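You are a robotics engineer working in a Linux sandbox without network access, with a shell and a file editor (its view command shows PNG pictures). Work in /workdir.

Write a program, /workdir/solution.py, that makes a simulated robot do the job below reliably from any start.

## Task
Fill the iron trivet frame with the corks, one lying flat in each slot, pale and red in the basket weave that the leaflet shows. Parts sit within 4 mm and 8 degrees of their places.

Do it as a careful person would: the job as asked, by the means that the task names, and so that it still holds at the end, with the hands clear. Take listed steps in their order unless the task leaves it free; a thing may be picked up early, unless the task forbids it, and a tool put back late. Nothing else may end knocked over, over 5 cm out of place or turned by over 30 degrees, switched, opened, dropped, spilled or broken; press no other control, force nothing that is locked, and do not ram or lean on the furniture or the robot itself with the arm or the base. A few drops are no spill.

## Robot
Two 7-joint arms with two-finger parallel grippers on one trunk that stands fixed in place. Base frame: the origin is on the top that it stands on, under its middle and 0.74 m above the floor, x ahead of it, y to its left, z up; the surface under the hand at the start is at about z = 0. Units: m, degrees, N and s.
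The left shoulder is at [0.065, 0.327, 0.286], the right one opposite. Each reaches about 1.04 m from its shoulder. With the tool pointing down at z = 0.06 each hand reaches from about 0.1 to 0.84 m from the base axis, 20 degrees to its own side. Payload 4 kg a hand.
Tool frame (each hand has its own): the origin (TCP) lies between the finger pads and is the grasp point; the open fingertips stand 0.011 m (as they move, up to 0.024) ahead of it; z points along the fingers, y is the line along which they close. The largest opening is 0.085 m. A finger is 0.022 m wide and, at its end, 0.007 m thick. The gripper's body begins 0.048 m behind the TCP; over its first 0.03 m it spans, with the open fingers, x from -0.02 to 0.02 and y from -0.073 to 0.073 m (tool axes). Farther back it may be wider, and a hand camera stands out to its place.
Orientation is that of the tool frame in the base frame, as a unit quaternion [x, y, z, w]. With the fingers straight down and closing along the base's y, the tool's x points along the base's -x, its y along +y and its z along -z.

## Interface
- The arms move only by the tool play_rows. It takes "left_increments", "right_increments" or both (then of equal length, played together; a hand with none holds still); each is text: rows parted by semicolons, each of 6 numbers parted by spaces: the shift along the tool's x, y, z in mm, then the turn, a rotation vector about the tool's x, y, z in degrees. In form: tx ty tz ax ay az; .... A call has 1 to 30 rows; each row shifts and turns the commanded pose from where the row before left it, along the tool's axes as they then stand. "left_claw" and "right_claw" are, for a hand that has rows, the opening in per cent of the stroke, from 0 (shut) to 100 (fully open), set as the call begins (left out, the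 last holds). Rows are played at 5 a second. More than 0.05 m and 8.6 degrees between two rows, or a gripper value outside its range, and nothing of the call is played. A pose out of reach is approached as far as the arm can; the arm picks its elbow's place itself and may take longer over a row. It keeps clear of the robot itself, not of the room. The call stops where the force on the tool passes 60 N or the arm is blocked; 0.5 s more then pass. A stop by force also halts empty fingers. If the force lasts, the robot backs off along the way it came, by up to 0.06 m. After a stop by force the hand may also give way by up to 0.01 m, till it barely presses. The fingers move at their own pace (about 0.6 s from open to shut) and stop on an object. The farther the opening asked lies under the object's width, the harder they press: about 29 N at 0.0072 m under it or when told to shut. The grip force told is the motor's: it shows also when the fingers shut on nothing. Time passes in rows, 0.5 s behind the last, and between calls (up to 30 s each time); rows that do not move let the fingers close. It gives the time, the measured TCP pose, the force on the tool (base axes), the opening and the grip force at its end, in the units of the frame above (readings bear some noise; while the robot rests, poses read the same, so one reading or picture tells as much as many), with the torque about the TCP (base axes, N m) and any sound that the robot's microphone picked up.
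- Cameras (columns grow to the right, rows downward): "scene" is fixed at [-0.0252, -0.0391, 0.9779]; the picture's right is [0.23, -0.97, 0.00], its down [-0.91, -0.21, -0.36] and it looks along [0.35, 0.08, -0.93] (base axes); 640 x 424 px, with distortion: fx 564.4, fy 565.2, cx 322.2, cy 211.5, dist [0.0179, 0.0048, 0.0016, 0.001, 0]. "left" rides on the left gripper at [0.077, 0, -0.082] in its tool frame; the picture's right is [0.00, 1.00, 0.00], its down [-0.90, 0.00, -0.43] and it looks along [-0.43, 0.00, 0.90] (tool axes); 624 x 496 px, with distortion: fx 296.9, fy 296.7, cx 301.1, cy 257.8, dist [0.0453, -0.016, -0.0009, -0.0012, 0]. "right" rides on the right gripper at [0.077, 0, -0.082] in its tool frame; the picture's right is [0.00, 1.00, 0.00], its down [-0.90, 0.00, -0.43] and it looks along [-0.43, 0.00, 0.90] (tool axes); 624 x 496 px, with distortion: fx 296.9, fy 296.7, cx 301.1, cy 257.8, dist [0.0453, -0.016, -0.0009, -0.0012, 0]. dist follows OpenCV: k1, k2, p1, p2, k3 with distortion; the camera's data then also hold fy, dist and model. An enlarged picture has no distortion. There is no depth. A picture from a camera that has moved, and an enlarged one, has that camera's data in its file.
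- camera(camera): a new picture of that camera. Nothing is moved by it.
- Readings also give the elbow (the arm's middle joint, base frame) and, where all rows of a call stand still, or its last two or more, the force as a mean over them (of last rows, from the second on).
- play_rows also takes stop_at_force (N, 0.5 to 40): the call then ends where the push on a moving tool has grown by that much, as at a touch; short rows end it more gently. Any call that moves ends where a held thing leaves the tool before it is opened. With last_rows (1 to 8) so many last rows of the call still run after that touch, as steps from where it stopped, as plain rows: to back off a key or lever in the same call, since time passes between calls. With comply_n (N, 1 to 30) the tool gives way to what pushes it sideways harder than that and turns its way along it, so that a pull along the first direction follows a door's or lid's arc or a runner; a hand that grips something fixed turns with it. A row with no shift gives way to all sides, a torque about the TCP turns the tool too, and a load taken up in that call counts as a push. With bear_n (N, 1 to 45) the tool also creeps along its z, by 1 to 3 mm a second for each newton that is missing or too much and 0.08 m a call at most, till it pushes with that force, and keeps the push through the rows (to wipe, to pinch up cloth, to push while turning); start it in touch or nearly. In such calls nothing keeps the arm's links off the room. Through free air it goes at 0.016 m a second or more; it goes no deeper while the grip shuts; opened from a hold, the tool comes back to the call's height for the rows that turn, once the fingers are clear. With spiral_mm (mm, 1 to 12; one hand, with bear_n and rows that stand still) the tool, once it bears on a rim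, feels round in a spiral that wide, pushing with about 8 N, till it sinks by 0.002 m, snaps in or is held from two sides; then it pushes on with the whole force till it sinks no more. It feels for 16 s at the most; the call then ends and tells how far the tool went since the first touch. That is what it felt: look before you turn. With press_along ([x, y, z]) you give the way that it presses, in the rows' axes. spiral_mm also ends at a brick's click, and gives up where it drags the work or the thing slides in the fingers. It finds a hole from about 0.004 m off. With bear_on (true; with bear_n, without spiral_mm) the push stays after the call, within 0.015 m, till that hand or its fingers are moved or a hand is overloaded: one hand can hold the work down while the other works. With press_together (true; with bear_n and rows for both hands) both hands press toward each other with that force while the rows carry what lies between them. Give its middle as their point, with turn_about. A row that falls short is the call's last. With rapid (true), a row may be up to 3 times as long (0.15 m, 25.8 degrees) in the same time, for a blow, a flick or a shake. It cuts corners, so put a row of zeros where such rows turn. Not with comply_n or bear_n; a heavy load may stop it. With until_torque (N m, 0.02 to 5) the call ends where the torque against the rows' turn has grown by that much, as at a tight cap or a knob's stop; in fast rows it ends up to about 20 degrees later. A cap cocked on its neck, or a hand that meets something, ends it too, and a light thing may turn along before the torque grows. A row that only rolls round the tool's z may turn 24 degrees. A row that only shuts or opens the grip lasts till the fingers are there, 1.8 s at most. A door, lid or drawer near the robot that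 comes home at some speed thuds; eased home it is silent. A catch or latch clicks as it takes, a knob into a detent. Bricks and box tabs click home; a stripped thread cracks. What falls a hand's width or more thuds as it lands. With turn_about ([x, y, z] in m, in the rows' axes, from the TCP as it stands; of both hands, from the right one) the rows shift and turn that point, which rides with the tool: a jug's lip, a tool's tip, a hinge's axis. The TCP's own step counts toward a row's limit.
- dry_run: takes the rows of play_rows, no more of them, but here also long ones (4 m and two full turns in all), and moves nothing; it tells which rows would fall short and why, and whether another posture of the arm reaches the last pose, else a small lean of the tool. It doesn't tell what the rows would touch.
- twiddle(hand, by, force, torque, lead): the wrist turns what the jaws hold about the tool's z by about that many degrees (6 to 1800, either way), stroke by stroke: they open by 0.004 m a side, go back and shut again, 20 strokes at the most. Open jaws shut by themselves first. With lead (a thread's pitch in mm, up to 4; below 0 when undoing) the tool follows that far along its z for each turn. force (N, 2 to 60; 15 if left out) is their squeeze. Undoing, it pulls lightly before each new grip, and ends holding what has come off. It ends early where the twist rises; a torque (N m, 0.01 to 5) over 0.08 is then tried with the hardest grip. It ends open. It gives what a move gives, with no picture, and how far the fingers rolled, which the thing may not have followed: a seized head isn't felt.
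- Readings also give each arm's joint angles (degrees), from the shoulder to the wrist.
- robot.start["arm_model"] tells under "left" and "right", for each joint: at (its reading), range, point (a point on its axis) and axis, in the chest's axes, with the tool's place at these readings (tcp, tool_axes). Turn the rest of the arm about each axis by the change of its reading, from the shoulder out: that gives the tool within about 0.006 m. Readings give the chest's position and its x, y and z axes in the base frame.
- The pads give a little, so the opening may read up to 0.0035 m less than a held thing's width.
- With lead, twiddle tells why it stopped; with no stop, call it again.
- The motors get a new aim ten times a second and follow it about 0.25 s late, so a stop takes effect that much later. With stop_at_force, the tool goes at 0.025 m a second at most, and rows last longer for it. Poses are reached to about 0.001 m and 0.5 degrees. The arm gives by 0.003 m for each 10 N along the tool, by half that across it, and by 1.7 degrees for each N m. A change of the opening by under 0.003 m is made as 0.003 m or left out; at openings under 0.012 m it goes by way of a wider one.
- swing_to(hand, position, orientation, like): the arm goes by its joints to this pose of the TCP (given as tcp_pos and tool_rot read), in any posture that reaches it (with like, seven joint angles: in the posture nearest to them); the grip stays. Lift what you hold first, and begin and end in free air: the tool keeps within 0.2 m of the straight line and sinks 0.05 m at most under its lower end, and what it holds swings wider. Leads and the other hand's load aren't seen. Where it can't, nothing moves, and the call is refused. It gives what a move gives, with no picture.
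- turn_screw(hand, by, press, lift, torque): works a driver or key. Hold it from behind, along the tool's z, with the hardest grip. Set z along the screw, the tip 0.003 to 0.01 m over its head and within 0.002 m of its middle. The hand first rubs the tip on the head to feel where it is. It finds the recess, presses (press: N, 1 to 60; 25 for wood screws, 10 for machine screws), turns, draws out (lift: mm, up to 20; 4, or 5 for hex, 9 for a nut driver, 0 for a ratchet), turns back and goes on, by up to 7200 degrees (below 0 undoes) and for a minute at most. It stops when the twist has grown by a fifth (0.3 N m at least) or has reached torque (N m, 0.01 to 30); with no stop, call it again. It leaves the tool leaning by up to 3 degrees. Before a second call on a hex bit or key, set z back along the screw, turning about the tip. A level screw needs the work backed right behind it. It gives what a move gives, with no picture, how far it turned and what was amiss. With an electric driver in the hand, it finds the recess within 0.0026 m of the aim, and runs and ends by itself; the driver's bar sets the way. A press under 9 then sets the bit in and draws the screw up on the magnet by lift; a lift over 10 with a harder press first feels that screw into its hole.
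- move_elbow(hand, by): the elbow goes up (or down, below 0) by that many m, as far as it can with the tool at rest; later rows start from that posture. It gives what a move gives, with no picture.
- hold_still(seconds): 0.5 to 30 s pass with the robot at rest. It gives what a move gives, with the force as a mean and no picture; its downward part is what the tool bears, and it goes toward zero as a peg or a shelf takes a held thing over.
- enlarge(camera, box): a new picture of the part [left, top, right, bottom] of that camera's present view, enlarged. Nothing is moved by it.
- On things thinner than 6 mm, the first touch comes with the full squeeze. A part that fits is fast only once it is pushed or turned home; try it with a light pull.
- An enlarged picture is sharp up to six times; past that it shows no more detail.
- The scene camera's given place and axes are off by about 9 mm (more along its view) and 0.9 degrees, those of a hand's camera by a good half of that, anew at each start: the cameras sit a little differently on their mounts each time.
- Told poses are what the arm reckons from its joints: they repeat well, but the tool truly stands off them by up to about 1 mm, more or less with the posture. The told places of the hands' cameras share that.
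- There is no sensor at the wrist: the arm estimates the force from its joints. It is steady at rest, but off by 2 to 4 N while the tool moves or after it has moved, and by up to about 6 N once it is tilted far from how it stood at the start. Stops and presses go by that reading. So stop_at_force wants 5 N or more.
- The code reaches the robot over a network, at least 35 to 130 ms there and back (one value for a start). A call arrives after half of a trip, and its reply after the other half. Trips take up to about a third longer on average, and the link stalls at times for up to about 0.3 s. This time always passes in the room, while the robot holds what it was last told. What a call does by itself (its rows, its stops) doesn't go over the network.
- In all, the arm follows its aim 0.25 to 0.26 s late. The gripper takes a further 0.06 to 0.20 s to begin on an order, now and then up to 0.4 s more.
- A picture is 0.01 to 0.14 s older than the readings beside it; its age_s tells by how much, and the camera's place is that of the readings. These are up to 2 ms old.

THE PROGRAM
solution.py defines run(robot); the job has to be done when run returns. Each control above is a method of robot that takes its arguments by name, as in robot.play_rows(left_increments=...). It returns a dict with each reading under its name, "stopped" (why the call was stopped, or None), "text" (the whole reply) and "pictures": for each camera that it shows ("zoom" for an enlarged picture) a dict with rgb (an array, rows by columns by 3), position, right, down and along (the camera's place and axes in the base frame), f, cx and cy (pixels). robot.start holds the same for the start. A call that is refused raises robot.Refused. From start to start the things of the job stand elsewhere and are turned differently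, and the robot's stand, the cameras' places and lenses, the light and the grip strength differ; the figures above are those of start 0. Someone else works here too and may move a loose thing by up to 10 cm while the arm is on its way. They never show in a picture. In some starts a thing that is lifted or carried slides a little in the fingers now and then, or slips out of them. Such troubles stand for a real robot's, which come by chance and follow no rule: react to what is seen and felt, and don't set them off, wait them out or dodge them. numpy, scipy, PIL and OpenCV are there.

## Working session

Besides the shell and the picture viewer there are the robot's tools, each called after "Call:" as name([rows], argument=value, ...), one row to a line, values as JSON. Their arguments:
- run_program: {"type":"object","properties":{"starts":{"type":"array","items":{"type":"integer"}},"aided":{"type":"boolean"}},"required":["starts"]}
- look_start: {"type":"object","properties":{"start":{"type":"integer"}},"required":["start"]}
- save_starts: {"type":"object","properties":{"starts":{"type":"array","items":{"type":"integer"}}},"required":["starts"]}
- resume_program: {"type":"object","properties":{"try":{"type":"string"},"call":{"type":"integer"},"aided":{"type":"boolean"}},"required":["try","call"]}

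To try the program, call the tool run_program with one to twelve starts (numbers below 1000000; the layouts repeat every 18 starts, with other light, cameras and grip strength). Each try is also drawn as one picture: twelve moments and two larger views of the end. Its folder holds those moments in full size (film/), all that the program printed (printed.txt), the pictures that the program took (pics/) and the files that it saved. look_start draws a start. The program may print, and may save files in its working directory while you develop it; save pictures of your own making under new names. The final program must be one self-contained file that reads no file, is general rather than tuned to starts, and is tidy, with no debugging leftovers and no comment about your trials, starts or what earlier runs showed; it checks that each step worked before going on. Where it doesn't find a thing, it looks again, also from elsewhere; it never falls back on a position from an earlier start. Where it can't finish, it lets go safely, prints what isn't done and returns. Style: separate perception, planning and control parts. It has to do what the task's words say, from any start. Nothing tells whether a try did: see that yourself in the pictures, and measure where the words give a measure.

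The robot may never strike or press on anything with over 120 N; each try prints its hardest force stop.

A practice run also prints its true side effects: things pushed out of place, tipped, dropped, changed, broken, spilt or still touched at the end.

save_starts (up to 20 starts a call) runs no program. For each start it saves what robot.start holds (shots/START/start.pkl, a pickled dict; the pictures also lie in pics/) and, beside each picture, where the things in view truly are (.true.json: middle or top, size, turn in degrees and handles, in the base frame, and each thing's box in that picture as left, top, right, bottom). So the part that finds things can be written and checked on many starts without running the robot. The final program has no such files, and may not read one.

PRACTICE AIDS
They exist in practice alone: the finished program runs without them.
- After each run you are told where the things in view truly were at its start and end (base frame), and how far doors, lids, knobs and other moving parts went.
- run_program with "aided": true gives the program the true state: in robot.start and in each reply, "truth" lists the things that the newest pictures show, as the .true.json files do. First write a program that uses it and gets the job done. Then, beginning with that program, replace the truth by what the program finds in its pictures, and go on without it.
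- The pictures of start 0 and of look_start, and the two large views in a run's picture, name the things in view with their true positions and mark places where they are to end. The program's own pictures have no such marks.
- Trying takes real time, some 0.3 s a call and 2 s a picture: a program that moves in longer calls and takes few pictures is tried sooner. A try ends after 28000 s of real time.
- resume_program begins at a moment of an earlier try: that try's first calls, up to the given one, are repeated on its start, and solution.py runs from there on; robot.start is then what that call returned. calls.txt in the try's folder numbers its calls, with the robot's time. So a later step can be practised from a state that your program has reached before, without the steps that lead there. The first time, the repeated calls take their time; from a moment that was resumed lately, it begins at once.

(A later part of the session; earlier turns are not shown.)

Call:
run_program(starts=[208,209,210,211,212,213,214,215], aided=true)

```text
start 208: the program ran to its end; ended at 809 s after 528 calls; force stops 0; side effects: none; picture: runs/017_start208/film.png
truly, at the start (base frame, m): iron trivet frame middle [0.33, 0.497, 0.01], turned -98.0 degrees; pale cork middle [0.169, 0.785, 0.016], turned 72.0 degrees; pale cork middle [0.355, 0.238, 0.016], turned -6.0 degrees; wine-dyed cork middle [0.154, 0.711, 0.016], turned 79.0 degrees; wine-dyed cork middle [0.296, 0.683, 0.016], turned 94.0 degrees; pale cork middle [0.254, 0.846, 0.016], turned 88.0 degrees; pale cork middle [0.288, 0.319, 0.016], turned 100.0 degrees; wine-dyed cork middle [0.184, 0.86, 0.016], turned 70.0 degrees; wine-dyed cork middle [0.225, 0.697, 0.016], turned -8.0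 degrees; pale cork middle [0.24, 0.771, 0.016], turned -25.0 degrees; pale cork middle [0.277, 0.167, 0.016], turned -4.0 degrees; wine-dyed cork middle [0.205, 0.172, 0.016], turned 85.0 degrees; wine-dyed cork middle [0.349, 0.162, 0.016], turned 90.0 degrees; pale cork middle [0.283, 0.243, 0.016], turned -4.0 degrees; pale cork middle [0.325, 0.832, 0.016], turned -19.0 degrees; wine-dyed cork middle [0.211, 0.248, 0.016], turned -19.0 degrees
truly, at the end (base frame, m): iron trivet frame middle [0.33, 0.497, 0.01], turned -98.0 degrees; pale cork middle [0.402, 0.54, 0.02], turned 172.0 degrees; pale cork middle [0.343, 0.495, 0.02], turned -7.0 degrees; wine-dyed cork middle [0.38, 0.476, 0.02], turned -98.0 degrees; wine-dyed cork middle [0.34, 0.56, 0.02], turned 82.0 degrees; pale cork middle [0.362, 0.441, 0.02], turned -8.0 degrees; pale cork middle [0.298, 0.553, 0.02], turned 173.0 degrees; wine-dyed cork middle [0.325, 0.459, 0.02], turned 83.0 degrees; wine-dyed cork middle [0.384, 0.503, 0.02], turned -99.0 degrees; pale cork middle [0.388, 0.437, 0.02], turned 173.0 degrees; pale cork middle [0.285, 0.45, 0.02], turned -8.0 degrees; wine-dyed cork middle [0.28, 0.516, 0.02], turned -98.0 degrees; wine-dyed cork middle [0.336, 0.535, 0.02], turned 82.0 degrees; pale cork middle [0.376, 0.543, 0.02], turned -8.0 degrees; pale cork middle [0.259, 0.454, 0.02], turned -8.0 degrees; wine-dyed cork middle [0.278, 0.491, 0.02], turned -97.0 degrees
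Setback: injected slip.
Setback: injected slip.
Setback: injected slip.
Done: a cork lies flat in each slot.
TRUTH worst mm/deg [1.7 1. ] n 15 clock 808.7

start 209: the program ran to its end; ended at 982 s after 595 calls; force stops 0; side effects: none; picture: runs/017_start209/film.png
truly, at the start (base frame, m): iron trivet frame middle [0.356, 0.04, 0.01], turned -86.0 degrees; pale cork middle [0.22, 0.349, 0.016], turned 71.0 degrees; pale cork middle [0.36, -0.207, 0.016], turned 1.0 degrees; wine-dyed cork middle [0.203, 0.275, 0.016], turned 78.0 degrees; wine-dyed cork middle [0.344, 0.244, 0.016], turned 92.0 degrees; pale cork middle [0.306, 0.408, 0.016], turned 86.0 degrees; pale cork middle [0.284, -0.135, 0.016], turned 108.0 degrees; wine-dyed cork middle [0.236, 0.423, 0.016], turned 69.0 degrees; wine-dyed cork middle [0.274, 0.259, 0.016], turned -9.0 degrees; pale cork middle [0.29, 0.333, 0.016], turned -26.0 degrees; pale cork middle [0.293, -0.287, 0.016], turned 4.0 degrees; wine-dyed cork middle [0.221, -0.291, 0.016], turned 92.0 degrees; wine-dyed cork middle [0.365, -0.283, 0.016], turned 97.0 degrees; pale cork middle [0.289, -0.211, 0.016], turned 4.0 degrees; pale cork middle [0.377, 0.392, 0.016], turned -20.0 degrees; wine-dyed cork middle [0.217, -0.215, 0.016], turned -12.0 degrees
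truly, at the end (base frame, m): iron trivet frame middle [0.356, 0.04, 0.01], turned -86.0 degrees; pale cork middle [0.288, 0.086, 0.02], turned -176.0 degrees; pale cork middle [0.399, -0.009, 0.02], turned 5.0 degrees; wine-dyed cork middle [0.303, 0.049, 0.02], turned 94.0 degrees; wine-dyed cork middle [0.358, 0.001, 0.02], turned 94.0 degrees; pale cork middle [0.314, 0.089, 0.02], turned 6.0 degrees; pale cork middle [0.424, -0.007, 0.02], turned -176.0 degrees; wine-dyed cork middle [0.306, 0.023, 0.02], turned 94.0 degrees; wine-dyed cork middle [0.353, 0.078, 0.02], turned -86.0 degrees; pale cork middle [0.322, -0.014, 0.02], turned 4.0 degrees; pale cork middle [0.391, 0.094, 0.02], turned 5.0 degrees; wine-dyed cork middle [0.408, 0.056, 0.02], turned 95.0 degrees; wine-dyed cork middle [0.361, -0.025, 0.02], turned 95.0 degrees; pale cork middle [0.416, 0.095, 0.02], turned 4.0 degrees; pale cork middle [0.296, -0.016, 0.02], turned -176.0 degrees; wine-dyed cork middle [0.41, 0.031, 0.02], turned 94.0 degrees
Setback: injected slip.
Setback: the jaws did not close on the cork.
Setback: injected slip.
Setback: injected slip.
Setback: injected slip.
Done: a cork lies flat in each slot.
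TRUTH worst mm/deg [1.9 2. ] n 15 clock 982.2

start 210: the program ran to its end; ended at 679 s after 444 calls; force stops 0; side effects: none; picture: runs/017_start210/film.png
truly, at the start (base frame, m): iron trivet frame middle [0.232, 0.002, 0.01], turned 89.0 degrees; pale cork middle [0.268, 0.265, 0.016], turned 97.0 degrees; pale cork middle [0.381, -0.256, 0.016], turned -11.0 degrees; wine-dyed cork middle [0.286, 0.191, 0.016], turned 104.0 degrees; wine-dyed cork middle [0.426, 0.225, 0.016], turned 118.0 degrees; pale cork middle [0.32, 0.356, 0.016], turned 112.0 degrees; pale cork middle [0.323, -0.169, 0.016], turned 95.0 degrees; wine-dyed cork middle [0.25, 0.339, 0.016], turned 95.0 degrees; wine-dyed cork middle [0.356, 0.208, 0.016], turned 17.0 degrees; pale cork middle [0.338, 0.282, 0.016], turned 0.0 degrees; pale cork middle [0.298, -0.319, 0.016], turned -9.0 degrees; wine-dyed cork middle [0.227, -0.308, 0.016], turned 80.0 degrees; wine-dyed cork middle [0.369, -0.331, 0.016], turned 84.0 degrees; pale cork middle [0.31, -0.244, 0.016], turned -9.0 degrees; pale cork middle [0.39, 0.373, 0.016], turned 6.0 degrees; wine-dyed cork middle [0.239, -0.233, 0.016], turned -24.0 degrees
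truly, at the end (base frame, m): iron trivet frame middle [0.232, 0.002, 0.01], turned 89.0 degrees; pale cork middle [0.166, -0.048, 0.02], turned 179.0 degrees; pale cork middle [0.273, 0.052, 0.02], turned -1.0 degrees; wine-dyed cork middle [0.285, 0.013, 0.02], turned 88.0 degrees; wine-dyed cork middle [0.284, -0.012, 0.02], turned 89.0 degrees; pale cork middle [0.193, -0.049, 0.02], turned 179.0 degrees; pale cork middle [0.298, 0.051, 0.02], turned 178.0 degrees; wine-dyed cork middle [0.181, -0.01, 0.02], turned 89.0 degrees; wine-dyed cork middle [0.234, 0.041, 0.02], turned 88.0 degrees; pale cork middle [0.295, -0.052, 0.02], turned -2.0 degrees; pale cork middle [0.169, 0.055, 0.02], turned -1.0 degrees; wine-dyed cork middle [0.181, 0.015, 0.02], turned -91.0 degrees; wine-dyed cork middle [0.231, -0.037, 0.02], turned 88.0 degrees; pale cork middle [0.22, 0.003, 0.02], turned -2.0 degrees; pale cork middle [0.195, 0.055, 0.02], turned 178.0 degrees; wine-dyed cork middle [0.233, 0.066, 0.02], turned -91.0 degrees
Setback: injected slip.
Setback: injected slip.
Done: a cork lies flat in each slot.
TRUTH worst mm/deg [1.9 1. ] n 15 clock 678.5

start 211: the program ran to its end; ended at 909 s after 548 calls; force stops 0; side effects: none; picture: runs/017_start211/film.png
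truly, at the start (base frame, m): iron trivet frame middle [0.431, 0.016, 0.01], turned -102.0 degrees; pale cork middle [0.283, 0.27, 0.016], turned 78.0 degrees; pale cork middle [0.374, -0.232, 0.016], turned 7.0 degrees; wine-dyed cork middle [0.276, 0.195, 0.016], turned 85.0 degrees; wine-dyed cork middle [0.419, 0.182, 0.016], turned 100.0 degrees; pale cork middle [0.361, 0.34, 0.016], turned 94.0 degrees; pale cork middle [0.291, -0.168, 0.016], turned 114.0 degrees; wine-dyed cork middle [0.289, 0.346, 0.016], turned 76.0 degrees; wine-dyed cork middle [0.348, 0.188, 0.016], turned -2.0 degrees; pale cork middle [0.354, 0.264, 0.016], turned -19.0 degrees; pale cork middle [0.315, -0.318, 0.016], turned 10.0 degrees; wine-dyed cork middle [0.244, -0.33, 0.016], turned 98.0 degrees; wine-dyed cork middle [0.386, -0.307, 0.016], turned 103.0 degrees; pale cork middle [0.303, -0.243, 0.016], turned 10.0 degrees; pale cork middle [0.433, 0.333, 0.016], turned -13.0 degrees; wine-dyed cork middle [0.232, -0.255, 0.016], turned -6.0 degrees
truly, at the end (base frame, m): iron trivet frame middle [0.431, 0.016, 0.01], turned -102.0 degrees; pale cork middle [0.459, -0.042, 0.02], turned -11.0 degrees; pale cork middle [0.48, 0.059, 0.02], turned -12.0 degrees; wine-dyed cork middle [0.48, -0.007, 0.02], turned -102.0 degrees; wine-dyed cork middle [0.485, 0.018, 0.02], turned -103.0 degrees; pale cork middle [0.504, 0.054, 0.02], turned 168.0 degrees; pale cork middle [0.419, 0.019, 0.02], turned 168.0 degrees; wine-dyed cork middle [0.424, -0.021, 0.02], turned 78.0 degrees; wine-dyed cork middle [0.378, 0.014, 0.02], turned 78.0 degrees; pale cork middle [0.483, -0.047, 0.02], turned -12.0 degrees; pale cork middle [0.378, 0.08, 0.02], turned -12.0 degrees; wine-dyed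 cork middle [0.383, 0.04, 0.02], turned 78.0 degrees; wine-dyed cork middle [0.439, 0.054, 0.02], turned 78.0 degrees; pale cork middle [0.444, 0.014, 0.02], turned -13.0 degrees; pale cork middle [0.403, 0.074, 0.02], turned -11.0 degrees; wine-dyed cork middle [0.445, 0.079, 0.02], turned -102.0 degrees
Setback: injected slip.
Setback: injected slip.
Setback: injected slip.
Setback: the cork is not where it was seen.
Done: a cork lies flat in each slot.
TRUTH worst mm/deg [1.6 1. ] n 15 clock 909.2

start 212: the program ran to its end; ended at 876 s after 547 calls; force stops 0; side effects: none; picture: runs/017_start212/film.png
truly, at the start (base frame, m): iron trivet frame middle [0.218, 0.053, 0.01], turned 161.0 degrees; pale cork middle [0.187, 0.312, 0.016], turned 88.0 degrees; pale cork middle [0.351, -0.205, 0.016], turned 6.0 degrees; wine-dyed cork middle [0.193, 0.236, 0.016], turned 95.0 degrees; wine-dyed cork middle [0.336, 0.247, 0.016], turned 109.0 degrees; pale cork middle [0.253, 0.393, 0.016], turned 103.0 degrees; pale cork middle [0.27, -0.139, 0.016], turned 112.0 degrees; wine-dyed cork middle [0.181, 0.387, 0.016], turned 86.0 degrees; wine-dyed cork middle [0.265, 0.241, 0.016], turned 8.0 degrees; pale cork middle [0.259, 0.317, 0.016], turned -9.0 degrees; pale cork middle [0.29, -0.29, 0.016], turned 8.0 degrees; wine-dyed cork middle [0.218, -0.299, 0.016], turned 96.0 degrees; wine-dyed cork middle [0.361, -0.281, 0.016], turned 101.0 degrees; pale cork middle [0.28, -0.214, 0.016], turned 8.0 degrees; pale cork middle [0.325, 0.398, 0.016], turned -3.0 degrees; wine-dyed cork middle [0.209, -0.224, 0.016], turned -7.0 degrees
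truly, at the end (base frame, m): iron trivet frame middle [0.218, 0.053, 0.01], turned 161.0 degrees; pale cork middle [0.288, 0.097, 0.02], turned -109.0 degrees; pale cork middle [0.254, -0.001, 0.02], turned 71.0 degrees; wine-dyed cork middle [0.222, 0.106, 0.02], turned -19.0 degrees; wine-dyed cork middle [0.279, 0.031, 0.02], turned -19.0 degrees; pale cork middle [0.28, 0.072, 0.02], turned -110.0 degrees; pale cork middle [0.149, 0.009, 0.02], turned 70.0 degrees; wine-dyed cork middle [0.247, 0.097, 0.02], turned 161.0 degrees; wine-dyed cork middle [0.254, 0.04, 0.02], turned 161.0 degrees; pale cork middle [0.19, 0.131, 0.02], turned 71.0 degrees; pale cork middle [0.214, 0.041, 0.02], turned 71.0 degrees; wine-dyed cork middle [0.189, 0.008, 0.02], turned 161.0 degrees; wine-dyed cork middle [0.182, 0.066, 0.02], turned -19.0 degrees; pale cork middle [0.245, -0.025, 0.02], turned 70.0 degrees; pale cork middle [0.222, 0.065, 0.02], turned -109.0 degrees; wine-dyed cork middle [0.213, 0.0, 0.02], turned -19.0 degrees
Setback: injected slip.
Setback: injected slip.
Setback: the left arm fell short of its goal.
Setback: injected slip.
Done: a cork lies flat in each slot.
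TRUTH worst mm/deg [1.4 1. ] n 15 clock 875.5

start 213: the program ran to its end; ended at 1217 s after 635 calls; force stops 0; side effects: none; picture: runs/017_start213/film.png
truly, at the start (base frame, m): iron trivet frame middle [0.261, 0.107, 0.01], turned -83.0 degrees; pale cork middle [0.215, 0.351, 0.016], turned 105.0 degrees; pale cork middle [0.329, -0.188, 0.016], turned -9.0 degrees; wine-dyed cork middle [0.243, 0.28, 0.016], turned 111.0 degrees; wine-dyed cork middle [0.377, 0.332, 0.016], turned 126.0 degrees; pale cork middle [0.255, 0.448, 0.016], turned 120.0 degrees; pale cork middle [0.267, -0.103, 0.016], turned 98.0 degrees; wine-dyed cork middle [0.188, 0.422, 0.016], turned 103.0 degrees; wine-dyed cork middle [0.31, 0.306, 0.016], turned 25.0 degrees; pale cork middle [0.282, 0.377, 0.016], turned 8.0 degrees; pale cork middle [0.248, -0.254, 0.016], turned -7.0 degrees; wine-dyed cork middle [0.177, -0.245, 0.016], turned 82.0 degrees; wine-dyed cork middle [0.32, -0.263, 0.016], turned 87.0 degrees; pale cork middle [0.258, -0.179, 0.016], turned -7.0 degrees; pale cork middle [0.322, 0.474, 0.016], turned 14.0 degrees; wine-dyed cork middle [0.186, -0.17, 0.016], turned -22.0 degrees
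truly, at the end (base frame, m): iron trivet frame middle [0.261, 0.107, 0.01], turned -83.0 degrees; pale cork middle [0.216, 0.154, 0.02], turned -173.0 degrees; pale cork middle [0.32, 0.166, 0.02], turned 7.0 degrees; pale cork middle [0.127, 0.291, 0.011], turned -61.0 degrees; pale cork middle [0.332, 0.064, 0.02], turned -173.0 degrees; wine-dyed cork middle [0.256, 0.145, 0.02], turned -83.0 degrees; pale cork middle [0.273, 0.108, 0.02], turned -174.0 degrees; wine-dyed cork middle [0.311, 0.126, 0.02], turned 97.0 degrees; pale cork middle [0.305, 0.061, 0.02], turned 7.0 degrees; pale cork middle [0.248, 0.106, 0.02], turned 7.0 degrees; wine-dyed cork middle [0.314, 0.1, 0.02], turned 98.0 degrees; wine-dyed cork middle [0.254, 0.171, 0.02], turned -83.0 degrees; pale cork middle [0.293, 0.163, 0.02], turned -174.0 degrees; skewer middle [0.405, -0.65, 0.086], turned -90.0 degrees; skewer middle [0.405, -0.705, 0.086], turned -90.0 degrees; hulled strawberry middle [0.305, -0.503, 0.021], turned -90.0 degrees
Setback: the frame is not where it was.
Setback: injected slip.
Setback: injected slip.
Not done: a pale cork lying flat in row 3, cell 3.
TRUTH worst mm/deg [154.1  68. ] n 12 clock 1216.5

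start 214: the program ran to its end; ended at 1221 s after 716 calls; force stops 0; side effects: none; picture: runs/017_start214/film.png
truly, at the start (base frame, m): iron trivet frame middle [0.374, 0.003, 0.01], turned -100.0 degrees; pale cork middle [0.264, 0.297, 0.016], turned 83.0 degrees; pale cork middle [0.352, -0.243, 0.016], turned 2.0 degrees; wine-dyed cork middle [0.263, 0.221, 0.016], turned 90.0 degrees; wine-dyed cork middle [0.407, 0.22, 0.016], turned 104.0 degrees; pale cork middle [0.336, 0.373, 0.016], turned 98.0 degrees; pale cork middle [0.276, -0.172, 0.016], turned 108.0 degrees; wine-dyed cork middle [0.264, 0.373, 0.016], turned 81.0 degrees; wine-dyed cork middle [0.335, 0.221, 0.016], turned 3.0 degrees; pale cork middle [0.336, 0.297, 0.016], turned -14.0 degrees; pale cork middle [0.285, -0.323, 0.016], turned 4.0 degrees; wine-dyed cork middle [0.213, -0.328, 0.016], turned 93.0 degrees; wine-dyed cork middle [0.357, -0.319, 0.016], turned 98.0 degrees; pale cork middle [0.28, -0.247, 0.016], turned 4.0 degrees; pale cork middle [0.408, 0.372, 0.016], turned -8.0 degrees; wine-dyed cork middle [0.209, -0.252, 0.016], turned -11.0 degrees
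truly, at the end (base frame, m): iron trivet frame middle [0.374, 0.003, 0.01], turned -100.0 degrees; pale cork middle [0.403, -0.054, 0.02], turned -10.0 degrees; pale cork middle [0.446, 0.041, 0.02], turned -10.0 degrees; wine-dyed cork middle [0.427, 0.006, 0.02], turned 80.0 degrees; wine-dyed cork middle [0.422, -0.02, 0.02], turned -100.0 degrees; pale cork middle [0.42, 0.047, 0.02], turned 170.0 degrees; pale cork middle [0.386, 0.0, 0.02], turned 170.0 degrees; wine-dyed cork middle [0.381, 0.04, 0.02], turned 80.0 degrees; wine-dyed cork middle [0.363, -0.061, 0.02], turned -100.0 degrees; pale cork middle [0.427, -0.061, 0.02], turned 170.0 degrees; pale cork middle [0.361, 0.004, 0.02], turned 171.0 degrees; wine-dyed cork middle [0.321, -0.001, 0.02], turned 79.0 degrees; wine-dyed cork middle [0.326, 0.024, 0.02], turned 80.0 degrees; pale cork middle [0.301, -0.037, 0.02], turned -11.0 degrees; pale cork middle [0.319, 0.065, 0.02], turned -10.0 degrees; wine-dyed cork middle [0.385, 0.066, 0.02], turned -100.0 degrees
Setback: injected slip.
Setback: the right arm fell short of its goal.
Setback: the frame is not where it was.
Setback: the frame is not where it was.
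Setback: injected slip.
Setback: injected slip.
Setback: injected slip.
Setback: the frame is not where it was.
Setback: the frame has been moved.
Setback: injected slip.
Done: a cork lies flat in each slot.
TRUTH worst mm/deg [2.5 1. ] n 15 clock 1220.8

start 215: the program ran to its end; ended at 790 s after 495 calls; force stops 0; side effects: none; picture: runs/017_start215/film.png
truly, at the start (base frame, m): iron trivet frame middle [0.284, 0.107, 0.01], turned 76.0 degrees; pale cork middle [0.252, 0.389, 0.016], turned 78.0 degrees; pale cork middle [0.341, -0.184, 0.016], turned -19.0 degrees; wine-dyed cork middle [0.245, 0.314, 0.016], turned 85.0 degrees; wine-dyed cork middle [0.389, 0.301, 0.016], turned 100.0 degrees; pale cork middle [0.33, 0.459, 0.016], turned 94.0 degrees; pale cork middle [0.295, -0.091, 0.016], turned 88.0 degrees; wine-dyed cork middle [0.259, 0.465, 0.016], turned 76.0 degrees; wine-dyed cork middle [0.317, 0.307, 0.016], turned -2.0 degrees; pale cork middle [0.324, 0.383, 0.016], turned -19.0 degrees; wine-dyed cork middle [0.181, -0.215, 0.016], turned 72.0 degrees; wine-dyed cork middle [0.319, -0.257, 0.016], turned 77.0 degrees; pale cork middle [0.272, -0.163, 0.016], turned -17.0 degrees; pale cork middle [0.402, 0.453, 0.016], turned -13.0 degrees; wine-dyed cork middle [0.204, -0.142, 0.016], turned -32.0 degrees; wine-dyed cork middle [0.395, 0.377, 0.016], turned 1.0 degrees
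truly, at the end (base frame, m): iron trivet frame middle [0.284, 0.107, 0.01], turned 76.0 degrees; pale cork middle [0.233, 0.173, 0.02], turned 167.0 degrees; pale cork middle [0.334, 0.148, 0.02], turned -14.0 degrees; wine-dyed cork middle [0.236, 0.132, 0.02], turned -105.0 degrees; wine-dyed cork middle [0.338, 0.108, 0.02], turned 76.0 degrees; pale cork middle [0.234, 0.066, 0.02], turned -14.0 degrees; pale cork middle [0.334, 0.041, 0.02], turned 167.0 degrees; wine-dyed cork middle [0.231, 0.107, 0.02], turned -104.0 degrees; wine-dyed cork middle [0.299, 0.17, 0.02], turned -102.0 degrees; pale cork middle [0.258, 0.167, 0.02], turned 166.0 degrees; pale cork middle [0.296, 0.104, 0.02], turned -13.0 degrees; wine-dyed cork middle [0.268, 0.045, 0.02], turned 76.0 degrees; wine-dyed cork middle [0.275, 0.069, 0.02], turned 76.0 degrees; pale cork middle [0.309, 0.048, 0.02], turned -14.0 degrees; pale cork middle [0.208, 0.073, 0.02], turned -14.0 degrees; wine-dyed cork middle [0.331, 0.082, 0.02], turned 76.0 degrees
Setback: injected slip.
Setback: injected slip.
Setback: injected slip.
Done: a cork lies flat in each slot.
TRUTH worst mm/deg [1.1 2. ] n 15 clock 790.4
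```

```bash
cd /workdir; for s in 208 209 210 211 212 213 214 215; do echo == $s; grep -E "FAULT|PUSH|PRINT|STOP|MOVED|FLIPPED|TRAVEL" runs/017_start$s/log.txt | cut -c1-190; done
```

```text
== 208
 108.6 FAULT slip_over [388.4 436.9  76. ]
 108.6 PRINT Setback: injected slip.
 124.0 MOVED pale cork [0.386, 0.435, 0.025] 142.0 104
 171.2 STOP clock: 171.2 left_tcp_pos: [0.3894, 0.4367, 0.0636] left_tool_rot: [0.998, -0.065, -0.001, 0.001] left_contact_force: [-0.7, -0.8, 2.0] left_wrist_torque: [-0.07, -0.19, -0.02] l
 171.2   PUSH touch 0.032 pos [387. 437.  57.] yaw 173 lean 0 dz 6.8 [-0.7, -0.8, 2.0]
 212.8 FAULT along 0.005255203579428842
 219.8 STOP clock: 219.8 left_tcp_pos: [0.3617, 0.441, 0.0637] left_tool_rot: [0.997, -0.072, 0.0, 0.001] left_contact_force: [-0.1, -1.0, 2.4] left_wrist_torque: [0.06, -0.12, -0.1] left_wi
 219.8   PUSH touch 0.032 pos [362. 441.  57.] yaw 172 lean 0 dz 6.9 [-0.1, -1.0, 2.4]
 257.4 FAULT slip_over [380.2 477.8  78.9]
 257.4 PRINT Setback: injected slip.
 345.1 FAULT across 0.00936976572918663
 353.3 FAULT cork 0.04917054853628897
 390.0 FAULT frame [-31.4  20.4] 3.340108815138734
 498.1 FAULT slip_way [338.9 442.4  78.9]
 498.1 PRINT Setback: injected slip.
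 507.1 MOVED wine-dyed cork [0.335, 0.444, 0.039] 93.0 95
 764.8   TRAVEL with load [-71.9  34.1 -38.  135.7  -6.5  45.6 142.7]
 808.7 PRINT Done: a cork lies flat in each slot.
 808.7 PRINT TRUTH worst mm/deg [1.7 1. ] n 15 clock 808.7
== 209
 111.8 FAULT slip_over [425.3  -7.3  76. ]
 111.8 PRINT Setback: injected slip.
 127.6 MOVED pale cork [0.424, -0.009, 0.025] 133.0 76
 171.4 STOP clock: 171.4 left_tcp_pos: [0.4266, -0.01, 0.0636] left_tool_rot: [0.999, 0.036, 0.001, 0.008] left_contact_force: [-0.4, -1.9, 4.5] left_wrist_torque: [0.2, -0.07, -0.01] left_w
 171.4   PUSH touch 0.032 pos [425.  -7.  57.] yaw -176 lean 0 dz 6.8 [-0.4, -1.9, 4.5]
 203.8 PRINT Setback: the jaws did not close on the cork.
 331.2 FAULT slip_over [417.1  96.4  76. ]
 331.2 PRINT Setback: injected slip.
 510.3 FAULT along -0.004122639206070275
 517.5 STOP clock: 517.5 left_tcp_pos: [0.3425, 0.0382, 0.0635] left_tool_rot: [0.999, 0.042, 0.0, -0.002] left_contact_force: [-0.1, -1.5, 2.3] left_wrist_torque: [0.27, -0.08, 0.02] left_w
 517.5   PUSH touch 0.032 pos [343.  39.  57.] yaw -175 lean 0 dz 6.7 [-0.1, -1.5, 2.3]
 558.6 FAULT along -0.003955030366365029
 566.1 STOP clock: 566.1 left_tcp_pos: [0.3547, 0.0777, 0.0636] left_tool_rot: [0.734, -0.679, 0.004, -0.003] left_contact_force: [-0.4, -0.6, 1.3] left_wrist_torque: [-0.01, -0.08, -0.05] l
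 566.1   PUSH touch 0.032 pos [353.  78.  57.] yaw 94 lean -0 dz 6.8 [-0.4, -0.6, 1.3]
 628.4 FAULT slip_over [321.2 -14.7  76. ]
 628.4 PRINT Setback: injected slip.
 645.2 MOVED pale cork [0.322, -0.02, 0.025] 56.0 105
 695.8 STOP clock: 695.8 left_tcp_pos: [0.3219, -0.0167, 0.064] left_tool_rot: [0.999, 0.036, 0.002, 0.004] left_contact_force: [-0.4, -1.3, 2.3] left_wrist_torque: [0.12, -0.17, -0.06] left
 695.8   PUSH touch 0.032 pos [322. -15.  57.] yaw -176 lean 0 dz 7.2 [-0.4, -1.3, 2.3]
 736.0 FAULT slip_over [295.7 -17.2  76. ]
 736.0 PRINT Setback: injected slip.
 746.9 MOVED pale cork [0.294, -0.015, 0.025] -158.0 77
 812.8 STOP clock: 812.8 left_tcp_pos: [0.2964, -0.0177, 0.0636] left_tool_rot: [0.999, 0.038, -0.002, -0.002] left_contact_force: [0.5, -1.1, 1.6] left_wrist_torque: [0.2, 0.07, 0.01] left_
 812.8   PUSH touch 0.032 pos [296. -17.  57.] yaw -176 lean 0 dz 6.8 [0.5, -1.1, 1.6]
 889.9 FAULT across -0.01016348066322946
 982.2 PRINT Done: a cork lies flat in each slot.
 982.2 PRINT TRUTH worst mm/deg [1.9 2. ] n 15 clock 982.2
== 210
  84.4 FAULT slip_over [296.4 -51.9  76. ]
  84.4 PRINT Setback: injected slip.
 500.2 FAULT slip_over [181.   15.7  76. ]
 500.2 PRINT Setback: injected slip.
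 518.5 MOVED wine-dyed cork [0.183, 0.015, 0.025] -141.0 103
 568.1 STOP clock: 568.1 left_tcp_pos: [0.3433, 0.5798, 0.3806] left_tool_rot: [0.003, 0.991, -0.003, -0.131] left_contact_force: [1.1, -1.5, -0.5] left_wrist_torque: [0.2, 0.21, 0.09] left_
 568.1   PUSH touch 0.032 pos [180.  16.  57.] yaw -91 lean 0 dz 6.1 [0.0, 1.1, 1.5]
 678.5 PRINT Done: a cork lies flat in each slot.
 678.5 PRINT TRUTH worst mm/deg [1.9 1. ] n 15 clock 678.5
== 211
  87.2 FAULT across 0.007740199301654878
 109.1 FAULT frame [-92.5  10.3] 6.193645779465655
 149.6 FAULT across 0.00891396838401712
 205.0 FAULT cork 0.025654289880791055
 318.8 FAULT slip_lift [ 290.1 -163.9   75.7]
 318.8 PRINT Setback: injected slip.
 391.1 FAULT slip_lift [ 361.9 -155.8   78. ]
 391.1 PRINT Setback: injected slip.
 454.5 FAULT slip_way [ 368.8 -148.8   82.4]
 454.5 PRINT Setback: injected slip.
 466.8 MOVED pale cork [0.384, -0.093, 0.018] 68.0 110
 680.2   TRAVEL with load [-71.3  33.6 -37.7 133.5 -10.3  46.2 140.8]
 769.7 PRINT Setback: the cork is not where it was seen.
 851.1 MOVED pale cork [0.356, -0.169, 0.016] -3.0 90
 909.2 PRINT Done: a cork lies flat in each slot.
 909.2 PRINT TRUTH worst mm/deg [1.6 1. ] n 15 clock 909.2
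== 212
 119.4 FAULT slip_over [156.5  33.7  76. ]
 119.4 PRINT Setback: injected slip.
 162.3 STOP clock: 162.3 left_tcp_pos: [0.156, 0.0323, 0.0638] left_tool_rot: [-0.578, 0.816, 0.001, -0.002] left_contact_force: [-0.7, -1.1, 1.2] left_wrist_torque: [0.19, 0.03, 0.11] left_
 162.3   PUSH touch 0.032 pos [156.  34.  57.] yaw 71 lean 0 dz 7.0 [-0.7, -1.1, 1.2]
 274.8 FAULT along -0.007950694378533822
 281.8 STOP clock: 281.8 left_tcp_pos: [0.2547, -0.0017, 0.0634] left_tool_rot: [0.815, 0.58, 0.002, -0.002] left_contact_force: [0.4, -0.7, 1.0] left_wrist_torque: [0.17, 0.17, 0.03] left_w
 281.8   PUSH touch 0.032 pos [255.  -1.  57.] yaw -109 lean 0 dz 6.6 [0.4, -0.7, 1.0]
 322.6 FAULT slip_way [182.5  30.5  76. ]
 322.6 PRINT Setback: injected slip.
 331.3 MOVED wine-dyed cork [0.179, 0.046, 0.034] 60.0 141
 370.8 STOP clock: 370.8 left_tcp_pos: [0.1817, 0.0658, 0.0697] left_tool_rot: [0.986, -0.168, 0.001, 0.004] left_contact_force: [-0.2, -0.2, 0.9] left_wrist_torque: [0.16, -0.05, 0.0] left_
 370.8   PUSH touch 0.032 pos [181.  66.  57.] yaw 161 lean 0 dz 12.9 [-0.2, -0.2, 0.9]
 379.3 PRINT Setback: the left arm fell short of its goal.
 414.8 STOP clock: 414.8 left_tcp_pos: [0.1811, 0.0652, 0.0703] left_tool_rot: [0.986, -0.167, 0.0, 0.002] left_contact_force: [1.3, -0.1, 0.4] left_wrist_torque: [0.21, 0.19, -0.04] left_wi
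 414.8   PUSH touch 0.032 pos [181.  66.  57.] yaw 161 lean 0 dz 13.5 [1.3, -0.1, 0.4]
 615.0 FAULT slip_over [189.4 128.9  75.7]
 615.0 PRINT Setback: injected slip.
 630.1 MOVED pale cork [0.187, 0.15, 0.03] 71.0 90
 717.5   TRAVEL with load [  91.7   28.2   41.9  133.4   -1.6   49.9 -142.5]
 782.1   TRAVEL with load [-87.9  29.4 -42.2 135.6  -8.7  39.4 131.1]
 833.9   TRAVEL with load [ 24.8  50.2 -57.9 136.6  42.6  76.2 147.4]
 875.5 PRINT Done: a cork lies flat in each slot.
 875.5 PRINT TRUTH worst mm/deg [1.4 1. ] n 15 clock 875.5
== 213
 127.0 FAULT along -0.0032069585381363963
 134.5 STOP clock: 134.5 left_tcp_pos: [0.305, 0.0595, 0.0634] left_tool_rot: [0.999, 0.05, -0.001, 0.0] left_contact_force: [-0.1, -1.0, 1.6] left_wrist_torque: [0.24, 0.18, -0.1] left_widt
 134.5   PUSH touch 0.032 pos [305.  60.  57.] yaw -174 lean 0 dz 6.6 [-0.1, -1.0, 1.6]
 167.4 FAULT frame [-14.7  48.4] 0.7120564515401497
 242.2 PRINT Setback: the frame is not where it was.
 337.8 FAULT cork 0.019081941128401343
 414.4 FAULT across -0.012793454924945435
 611.3   TRAVEL with load [-99.5  27.7 -37.5 136.1  -3.9  45.  142.5]
 655.8 FAULT slip_way [227.5 194.2  74.6]
 655.8 PRINT Setback: injected slip.
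 676.6 MOVED pale cork [0.127, 0.291, 0.011] -61.0 90
 744.4 FAULT slip_way [221.  262.2  93. ]
 744.4 PRINT Setback: injected slip.
 754.9 MOVED pale cork [0.213, 0.242, 0.022] -130.0 90
1216.5 PRINT Not done: a pale cork lying flat in row 3, cell 3.
1216.5 PRINT TRUTH worst mm/deg [154.1  68. ] n 12 clock 1216.5
== 214
  71.2 FAULT slip_over [429.6 -60.5  76. ]
  71.2 PRINT Setback: injected slip.
  79.1 MOVED pale cork [0.428, -0.057, 0.025] -165.0 76
 130.4   PUSH touch 0.032 pos [430. -60.  57.] yaw 170 lean 0 dz 6.5 [1.0, -1.0, 9.1]
 131.4 PRINT Setback: the right arm fell short of its goal.
 187.9 PRINT Setback: the frame is not where it was.
 207.6 MOVED pale cork [0.34, 0.298, 0.016] -10.0 90
 255.3 PRINT Setback: the frame is not where it was.
 461.6 FAULT slip_way [ 362.4 -181.8   75.7]
 461.6 PRINT Setback: injected slip.
 583.8 FAULT slip_way [352.6 -36.7  81.8]
 583.8 PRINT Setback: injected slip.
 600.3 MOVED pale cork [0.35, -0.037, 0.042] 174.0 89
 654.1 FAULT frame [-55.4 -79.7] 3.195731378512562
 785.5 FAULT slip_over [326.9 -42.3  81.7]
 785.5 PRINT Setback: injected slip.
 858.3 STOP clock: 858.3 left_tcp_pos: [0.3433, 0.5803, 0.3808] left_tool_rot: [0.001, 0.992, 0.001, -0.129] left_contact_force: [-1.6, -1.2, 0.3] left_wrist_torque: [0.08, -0.4, 0.03] left_
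 858.3   PUSH touch 0.032 pos [327. -41.  57.] yaw 170 lean 0 dz 6.9 [-0.7, -1.8, -0.5]
 923.1 FAULT frame [-56.5  22.9] 0.33167084453360474
 925.4   TRAVEL with load [-90.1  43.1 -48.7 135.9  -0.6  46.6 133.3]
 936.7 PRINT Setback: the frame is not where it was.
 953.5 MOVED wine-dyed cork [0.274, -0.184, 0.016] 80.0 90
 974.6 PRINT Setback: the frame has been moved.
1044.5 FAULT slip_over [324.4  16.8  85.1]
1044.5 PRINT Setback: injected slip.
1220.8 PRINT Done: a cork lies flat in each slot.
1220.8 PRINT TRUTH worst mm/deg [2.5 1. ] n 15 clock 1220.8
== 215
  89.9 FAULT frame [-8.  17.2] 17.76418817797004
 200.1 FAULT across 0.008331116682594314
 248.0 FAULT slip_over [268.2  44.6  76. ]
 248.0 PRINT Setback: injected slip.
 259.0 MOVED wine-dyed cork [0.271, 0.045, 0.025] 128.0 104
 299.5 STOP clock: 299.5 left_tcp_pos: [0.2693, 0.0429, 0.0636] left_tool_rot: [0.786, 0.618, 0.003, 0.005] left_contact_force: [-0.4, 0.5, 3.1] left_wrist_torque: [-0.05, 0.07, 0.01] left_w
 299.5   PUSH touch 0.032 pos [268.  44.  57.] yaw -104 lean 0 dz 6.8 [-0.4, 0.5, 3.1]
 491.3 FAULT slip_over [208.2  72.2  76. ]
 491.3 PRINT Setback: injected slip.
 583.9 FAULT slip_over [229.2 103.6  75.7]
 583.9 PRINT Setback: injected slip.
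 595.2 MOVED wine-dyed cork [0.23, 0.108, 0.025] -57.0 103
 645.6 STOP clock: 645.6 left_tcp_pos: [0.2301, 0.1065, 0.0637] left_tool_rot: [0.785, 0.619, 0.001, 0.0] left_contact_force: [0.8, -0.4, 0.3] left_wrist_torque: [0.13, 0.13, -0.01] left_wid
 645.6   PUSH touch 0.032 pos [230. 107.  57.] yaw -104 lean 0 dz 6.9 [0.8, -0.4, 0.3]
 692.4   TRAVEL with load [-76.9  37.3 -46.9 136.3  -5.7  40.6 131.1]
 790.4 PRINT Done: a cork lies flat in each slot.
 790.4 PRINT TRUTH worst mm/deg [1.1 2. ] n 15 clock 790.4
```

```bash
cd /workdir && grep -v "   pic" runs/017_start213/log.txt | awk '$1>650' | cut -c1-420 | head -60
```

```text
 655.8 FAULT slip_way [227.5 194.2  74.6]
 655.8 PRINT Setback: injected slip.
 655.8   letgo pos [223. 156.  75.] yaw 6 lean 20 inhand [ 0.  0. 20.] z 55.8 w 0.0382 F [0.1, 0.4, 1.8]
 660.7 EXAMINE (array([0.2, 0.2]),)
 676.6 MOVED pale cork [0.127, 0.291, 0.011] -61.0 90
 696.7 STATE frame [260.8 107.7  96.6] filled 16 covered set() trays [array([281., 373.,  21.]), array([ 257., -180.,   83.])] boards [array([488., 173.,   2., 221.])] loose Counter({'pale': 3}) [('pale', array([132., 279.,  39.]), 27, 3, 0.78), ('pale', array([126., 291.,  12.]), 31, -6, 0.77)]
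 696.7 INSPECT_FRAME ()
 716.0 STATE frame [260.8 107.4  96.5] filled 16 covered set() trays [array([281., 373.,  21.]), array([ 257., -180.,   83.])] boards [array([488., 173.,   2., 221.])] loose Counter({'pale': 3}) [('pale', array([126., 292.,  10.]), 31, -4, 0.98), ('pale', array([132., 279.,  39.]), 27, 3, 0.78)]
 716.0  target left pale [214. 352.  16.] 15 0 sup 1.00 cost 3.5
 734.4 PICK left pale [214. 352.  16.] ends pos [210. 366.  30.] yaw 105 lean 45 off [-0. -0. 20.] cost 2.9 sup 1.00 err [-1.3  1.   0.1]
 744.4 FAULT slip_way [221.  262.2  93. ]
 744.4 PRINT Setback: injected slip.
 744.4   letgo pos [223. 208.  94.] yaw 31 lean 26 inhand [-0.  0. 20.] z 76.2 w 0.0374 F [0.4, 0.8, 2.8]
 749.9 EXAMINE (array([0.2, 0.2]),)
 754.9 MOVED pale cork [0.213, 0.242, 0.022] -130.0 90
 760.4 STATE frame [260.8 107.4  96.5] filled 16 covered set() trays [array([281., 373.,  21.]), array([ 257., -180.,   83.])] boards [array([488., 173.,   2., 221.])] loose Counter({'pale': 2}) [('pale', array([213., 242.,  22.]), 140, -1, 0.99), ('pale', array([127., 291.,  12.]), 28, 2, 0.9)]
 760.4 INSPECT_FRAME ()
 806.4 STATE frame [260.7 107.4  96.5] filled 16 covered set() trays [array([281., 373.,  21.]), array([ 257., -180.,   83.])] boards [array([488., 173.,   2., 221.])] loose Counter({'pale': 2}) [('pale', array([213., 242.,  23.]), 140, 0, 1.0), ('pale', array([127., 291.,  12.]), 28, 2, 0.9)]
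 806.4  target left pale [213. 242.  23.] 140 0 sup 1.00 cost 2.6
 821.2 PICK left pale [213. 242.  23.] ends pos [219. 250.  40.] yaw 50 lean 30 off [-0.  0. 20.] cost 2.4 sup 1.00 err [-0.1  0.5  0.7]
 834.1   letgo pos [221. 154.  54.] yaw 6 lean 10 inhand [ 0.4  0.4 19.7] z 34.2 w 0.0461 F [0.6, 0.2, 1.8]
 835.3  settle (2, 2, -1)
 839.7   feel 0.032 pos [213. 154.  58.] yaw 6 lean 10 dz -0.6 [-1.3, 0.2, 0.8]
 840.9 SEATED (2, 2, -1) (array([ 0.1, -0.1,  0. ]), 0)
 840.9 EXAMINE ((0.2813866138458252, 0.3729948401451111),)
 874.9 STATE frame [260.7 107.4  96.5] filled 17 covered set() trays [array([ 257., -180.,   83.]), array([281., 377.,  21.])] boards [array([488., 173.,   2., 221.])] loose Counter({'pale': 1}) [('pale', array([127., 291.,  12.]), 28, 2, 0.9)]
 874.9 EXAMINE ((0.28104111552238464, 0.3769625425338745),)
 892.1 STATE frame [260.7 107.4  96.5] filled 17 covered set() trays [array([ 257., -180.,   83.]), array([282., 378.,  21.])] boards [array([488., 173.,   2., 221.])] loose Counter({'pale': 1}) [('pale', array([127., 291.,  12.]), 28, 2, 0.9)]
 892.1 EXAMINE ((0.16, np.float64(0.007440385002164901)),)
 907.0 STATE frame [260.7 107.4  96.5] filled 17 covered set() trays [array([282., 378.,  21.]), array([ 258., -179.,   83.])] boards [array([488., 173.,   2., 221.])] loose Counter({'pale': 1}) [('pale', array([127., 291.,  12.]), 28, 2, 0.9)]
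 907.0 EXAMINE ((0.36, np.float64(0.007440385002164901)),)
 926.8 STATE frame [260.7 107.4  96.5] filled 17 covered set() trays [array([282., 378.,  21.]), array([ 258., -179.,   83.])] boards [array([488., 173.,   2., 221.])] loose Counter({'pale': 1}) [('pale', array([127., 291.,  12.]), 28, 2, 0.9)]
 926.8 EXAMINE ((0.16, np.float64(0.20744038500216497)),)
 953.2 STATE frame [260.7 107.4  96.5] filled 17 covered set() trays [array([282., 378.,  21.]), array([ 258., -179.,   83.])] boards [array([488., 173.,   2., 221.])] loose Counter({'pale': 1}) [('pale', array([127., 291.,  12.]), 29, -1, 0.94)]
 953.2 EXAMINE ((0.36, np.float64(0.20744038500216497)),)
 986.4 STATE frame [260.7 107.4  96.5] filled 17 covered set() trays [array([282., 378.,  21.]), array([ 258., -179.,   83.])] boards [array([488., 173.,   2., 221.])] loose Counter({'pale': 1}) [('pale', array([127., 291.,  12.]), 29, -1, 0.94)]
 986.4 EXAMINE ((0.16, np.float64(-0.1925596149978351)),)
1017.8 STATE frame [260.7 107.4  96.5] filled 17 covered set() trays [array([282., 378.,  21.]), array([ 259., -179.,   83.])] boards [array([488., 173.,   2., 221.])] loose Counter({'pale': 1}) [('pale', array([127., 291.,  12.]), 29, -1, 0.94)]
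1017.8 EXAMINE ((0.36, np.float64(-0.1925596149978351)),)
1027.9 STATE frame [260.7 107.4  96.5] filled 17 covered set() trays [array([282., 378.,  21.]), array([ 256., -178.,   83.])] boards [array([488., 173.,   2., 221.])] loose Counter({'pale': 1}) [('pale', array([127., 291.,  12.]), 29, -1, 0.94)]
1027.9 EXAMINE ((0.16, np.float64(0.40744038500216495)),)
1067.7 STATE frame [260.7 107.4  96.5] filled 17 covered set() trays [array([ 256., -178.,   83.]), array([284., 376.,  21.])] boards [array([488., 173.,   2., 221.])] loose Counter({'pale': 1}) [('pale', array([127., 291.,  11.]), 28, 2, 0.71)]
1067.7 EXAMINE ((0.36, np.float64(0.40744038500216495)),)
1092.9 STATE frame [260.7 107.4  96.5] filled 17 covered set() trays [array([ 256., -178.,   83.]), array([280., 377.,  21.])] boards [array([488., 173.,   2., 221.])] loose Counter({'pale': 1}) [('pale', array([127., 291.,  11.]), 28, 2, 0.71)]
1092.9 EXAMINE ((0.16, np.float64(-0.3925596149978351)),)
1092.9 PARK left
1121.5 CAL (array([-0.2,  2.9,  4.5]), [-0.27, -0.03, 0.59], array([261. , 107.8,  96.4]))
1147.0 STATE frame [261.  107.8  96.4] filled 17 covered set() trays [array([280., 377.,  21.]), array([ 259., -175.,   83.])] boards [array([488., 173.,   2., 221.])] loose Counter({'pale': 1}) [('pale', array([127., 291.,  11.]), 28, 2, 0.71)]
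1147.0 EXAMINE ((0.36, np.float64(0.6078329876167857)),)
1147.0 PARK right
1161.1 STATE frame [261.  107.8  96.4] filled 17 covered set() trays [array([280., 377.,  21.]), array([ 259., -175.,   83.])] boards [array([488., 173.,   2., 221.])] loose Counter({'pale': 1}) [('pale', array([127., 291.,  11.]), 28, 2, 0.71)]
1161.1 EXAMINE ((0.16, np.float64(-0.3921670123832142)),)
1161.1 PARK left
1201.0 STATE frame [261.  107.8  96.4] filled 17 covered set() trays [array([280., 377.,  21.]), array([ 259., -175.,   83.])] boards [array([488., 173.,   2., 221.])] loose Counter({'pale': 1}) [('pale', array([127., 291.,  11.]), 28, 2, 0.71)]
1201.0 EXAMINE ((0.36, np.float64(-0.3921670123832142)),)
1213.3 STATE frame [261.  107.8  96.4] filled 17 covered set() trays [array([280., 377.,  21.]), array([ 257., -175.,   83.])] boards [array([488., 173.,   2., 221.])] loose Counter({'pale': 1}) [('pale', array([127., 291.,  11.]), 28, 2, 0.71)]
1213.3 PARK right
1216.5 PRINT Not done: a pale cork lying flat in row 3, cell 3.
1216.5 cpu 138.256179592 pics 151
1216.5 PRINT TRUTH worst mm/deg [154.1  68. ] n 12 clock 1216.5
```

```bash
cd /workdir && awk '$1>60 && $1<300' runs/017_start214/log.txt | cut -c1-330 | head -70; sed -n 1,12p runs/017_start214/calls.txt | cut -c1-200
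```

```text
  60.3    pic 9 look_again<pick
  60.3 PICK right pale [337. 296.  16.] ends pos [337. 296.  36.] yaw -14 lean 0 off [-0.  0. 20.] cost 0.0 sup 1.00 err [ 1.3 -0.8  0.1]
  71.2 FAULT slip_over [429.6 -60.5  76. ]
  71.2 PRINT Setback: injected slip.
  71.2   letgo pos [447. -52.  75.] yaw -10 lean 0 inhand [ 0.  0. 20.] z 55.4 w 0.038 F [0.1, -2.4, 0.0]
  75.9 EXAMINE (array([ 0.4, -0.1]),)
  79.1 MOVED pale cork [0.428, -0.057, 0.025] -165.0 76
  79.1    pic 10 look_from<_stereo_views
  81.4    pic 11 look_from<_stereo_views
  84.0    pic 12 look_from<_stereo_views
  84.0 STATE frame [374.9   2.2  79.7] filled 0 covered set() trays [array([341., 299.,  89.]), array([ 277., -249.,    3.])] boards [array([504., -12.,   1., 225.])] loose Counter({'pale': 10, 'red': 8}) [('pale', array([429., -58.,  25.]), 79, 13, 0.99), ('pale', array([ 352., -243.,   15.]), 88, 9, 0.79)]
  84.0 INSPECT_FRAME ()
 109.0    pic 13 look_from<_stereo_views
 111.9    pic 14 look_from<_stereo_views
 114.1    pic 15 look_from<_stereo_views
 114.1 STATE frame [375.2   2.6  79.7] filled 1 covered set() trays [array([341., 299.,  89.]), array([ 277., -249.,    3.])] boards [array([504., -12.,   1., 225.])] loose Counter({'pale': 9, 'red': 8}) [('pale', array([ 352., -243.,   15.]), 88, 9, 0.79)]
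 124.3    pic 16 look_from<check_doubtful_slot
 124.3  settle (0, 0, -1)
 130.4   PUSH touch 0.032 pos [430. -60.  57.] yaw 170 lean 0 dz 6.5 [1.0, -1.0, 9.1]
 131.4 PRINT Setback: the right arm fell short of its goal.
 132.5 INSPECT_FRAME ()
 141.8    pic 17 look_from<_stereo_views
 144.3    pic 18 look_from<_stereo_views
 146.6    pic 19 look_from<_stereo_views
 146.6 STATE frame [374.5   1.9  79.7] filled 1 covered set() trays [array([341., 299.,  89.]), array([ 277., -249.,    3.])] boards [array([504., -12.,   1., 225.])] loose Counter({'pale': 9, 'red': 8}) [('pale', array([ 352., -243.,   15.]), 88, 9, 0.79)]
 161.5    pic 20 look_from<check_doubtful_slot
 161.5  settle (0, 0, -1)
 167.7   feel 0.032 pos [429. -60.  57.] yaw 170 lean 0 dz -0.2 [0.1, -1.6, -0.5]
 168.9    pic 21 settle<g
 168.9  target right pale [265. 297.  16.] -7 0 sup 1.00 cost 0.3
 173.9    pic 22 look_again<pick
 173.9 PICK right pale [264. 297.  16.] ends pos [264. 297.  36.] yaw -97 lean -0 off [-0. -0. 20.] cost 1.2 sup 1.00 err [-0.1  0.1  0.2]
 185.9    pic 23 measure_load<bring_over
 187.9    pic 24 measure_load<seat
 187.9 PRINT Setback: the frame is not where it was.
 193.4    pic 25 measure_load<carry_to_tray
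 196.0   letgo pos [340. 299.  36.] yaw 169 lean -0 inhand [ 0.3 -0.8 19. ] z 16.7 w 0.046 F [-0.1, -1.9, -0.7]
 198.6 EXAMINE (array([0.3, 0.3]),)
 207.6 MOVED pale cork [0.34, 0.298, 0.016] -10.0 90
 207.6    pic 26 look_from<_stereo_views
 210.7    pic 27 look_from<_stereo_views
 212.9    pic 28 look_from<_stereo_views
 212.9 STATE frame [374.5   1.9  79.7] filled 1 covered set() trays [array([ 277., -249.,    3.]), array([336., 296.,  89.])] boards [array([504., -12.,   1., 225.])] loose Counter({'pale': 9, 'red': 8}) [('pale', array([ 352., -243.,   15.]), 88, 9, 0.79)]
 212.9 INSPECT_FRAME ()
 227.6    pic 29 look_from<_stereo_views
 230.5    pic 30 look_from<_stereo_views
 232.7    pic 31 look_from<_stereo_views
 232.7 STATE frame [374.9   3.   79.7] filled 1 covered set() trays [array([ 277., -249.,    3.]), array([336., 296.,  89.])] boards [array([504., -12.,   1., 225.])] loose Counter({'pale': 9, 'red': 8}) [('pale', array([ 352., -243.,   15.]), 88, 9, 0.79)]
 232.7  target right pale [341. 298.  17.] 79 1 sup 0.92 cost 0.3
 242.3    pic 32 look_again<pick
 242.3 PICK right pale [341. 299.  16.] ends pos [341. 299.  36.] yaw 170 lean -0 off [ 0.  0. 20.] cost 0.0 sup 1.00 err [1.  1.2 0.1]
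 253.1    pic 33 measure_load<bring_over
 255.3    pic 34 measure_load<seat
 255.3 PRINT Setback: the frame is not where it was.
 260.6    pic 35 measure_load<carry_to_tray
 263.2   letgo pos [336. 295.  36.] yaw 170 lean -0 inhand [ 0.4 -0.8 18.9] z 16.8 w 0.046 F [-0.4, -0.8, -2.3]
 265.7 EXAMINE (array([0.3, 0.3]),)
 275.0    pic 36 look_from<_stereo_views
 278.0    pic 37 look_from<_stereo_views
 280.3    pic 38 look_from<_stereo_views
 280.3 STATE frame [374.9   3.   79.7] filled 1 covered set() trays [array([ 277., -249.,    3.]), array([336., 297.,  89.])] boards [array([504., -12.,   1., 225.])] loose Counter({'pale': 9, 'red': 8}) [('pale', array([ 352., -243.,   15.]), 88, 9, 0.79)]
 280.3 INSPECT_FRAME ()
 287.4    pic 39 look_from<_stereo_views
 289.8    pic 40 look_from<_stereo_views
 292.6    pic 41 look_from<_stereo_views
 292.6 STATE frame [374.8   2.   79.7] filled 1 covered set() trays [array([ 277., -249.,    3.]), array([336., 297.,  89.])] boards [array([504., -12.,   1., 225.])] loose Counter({'pale': 9, 'red': 8}) [('pale', array([ 352., -243.,   15.]), 88, 9, 0.79)]
 292.6  target right pale [335. 294.  16.] 80 0 sup 0.92 cost 0.2
1 1.4 s play_rows
2 2.7 s play_rows
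3 5.7 s swing_to
4 6.6 s play_rows
5 6.7 s camera
6 11.5 s swing_to
7 12.4 s play_rows
8 12.4 s camera
9 21.1 s swing_to
10 22.1 s play_rows
11 22.1 s camera
12 28.9 s swing_to
```

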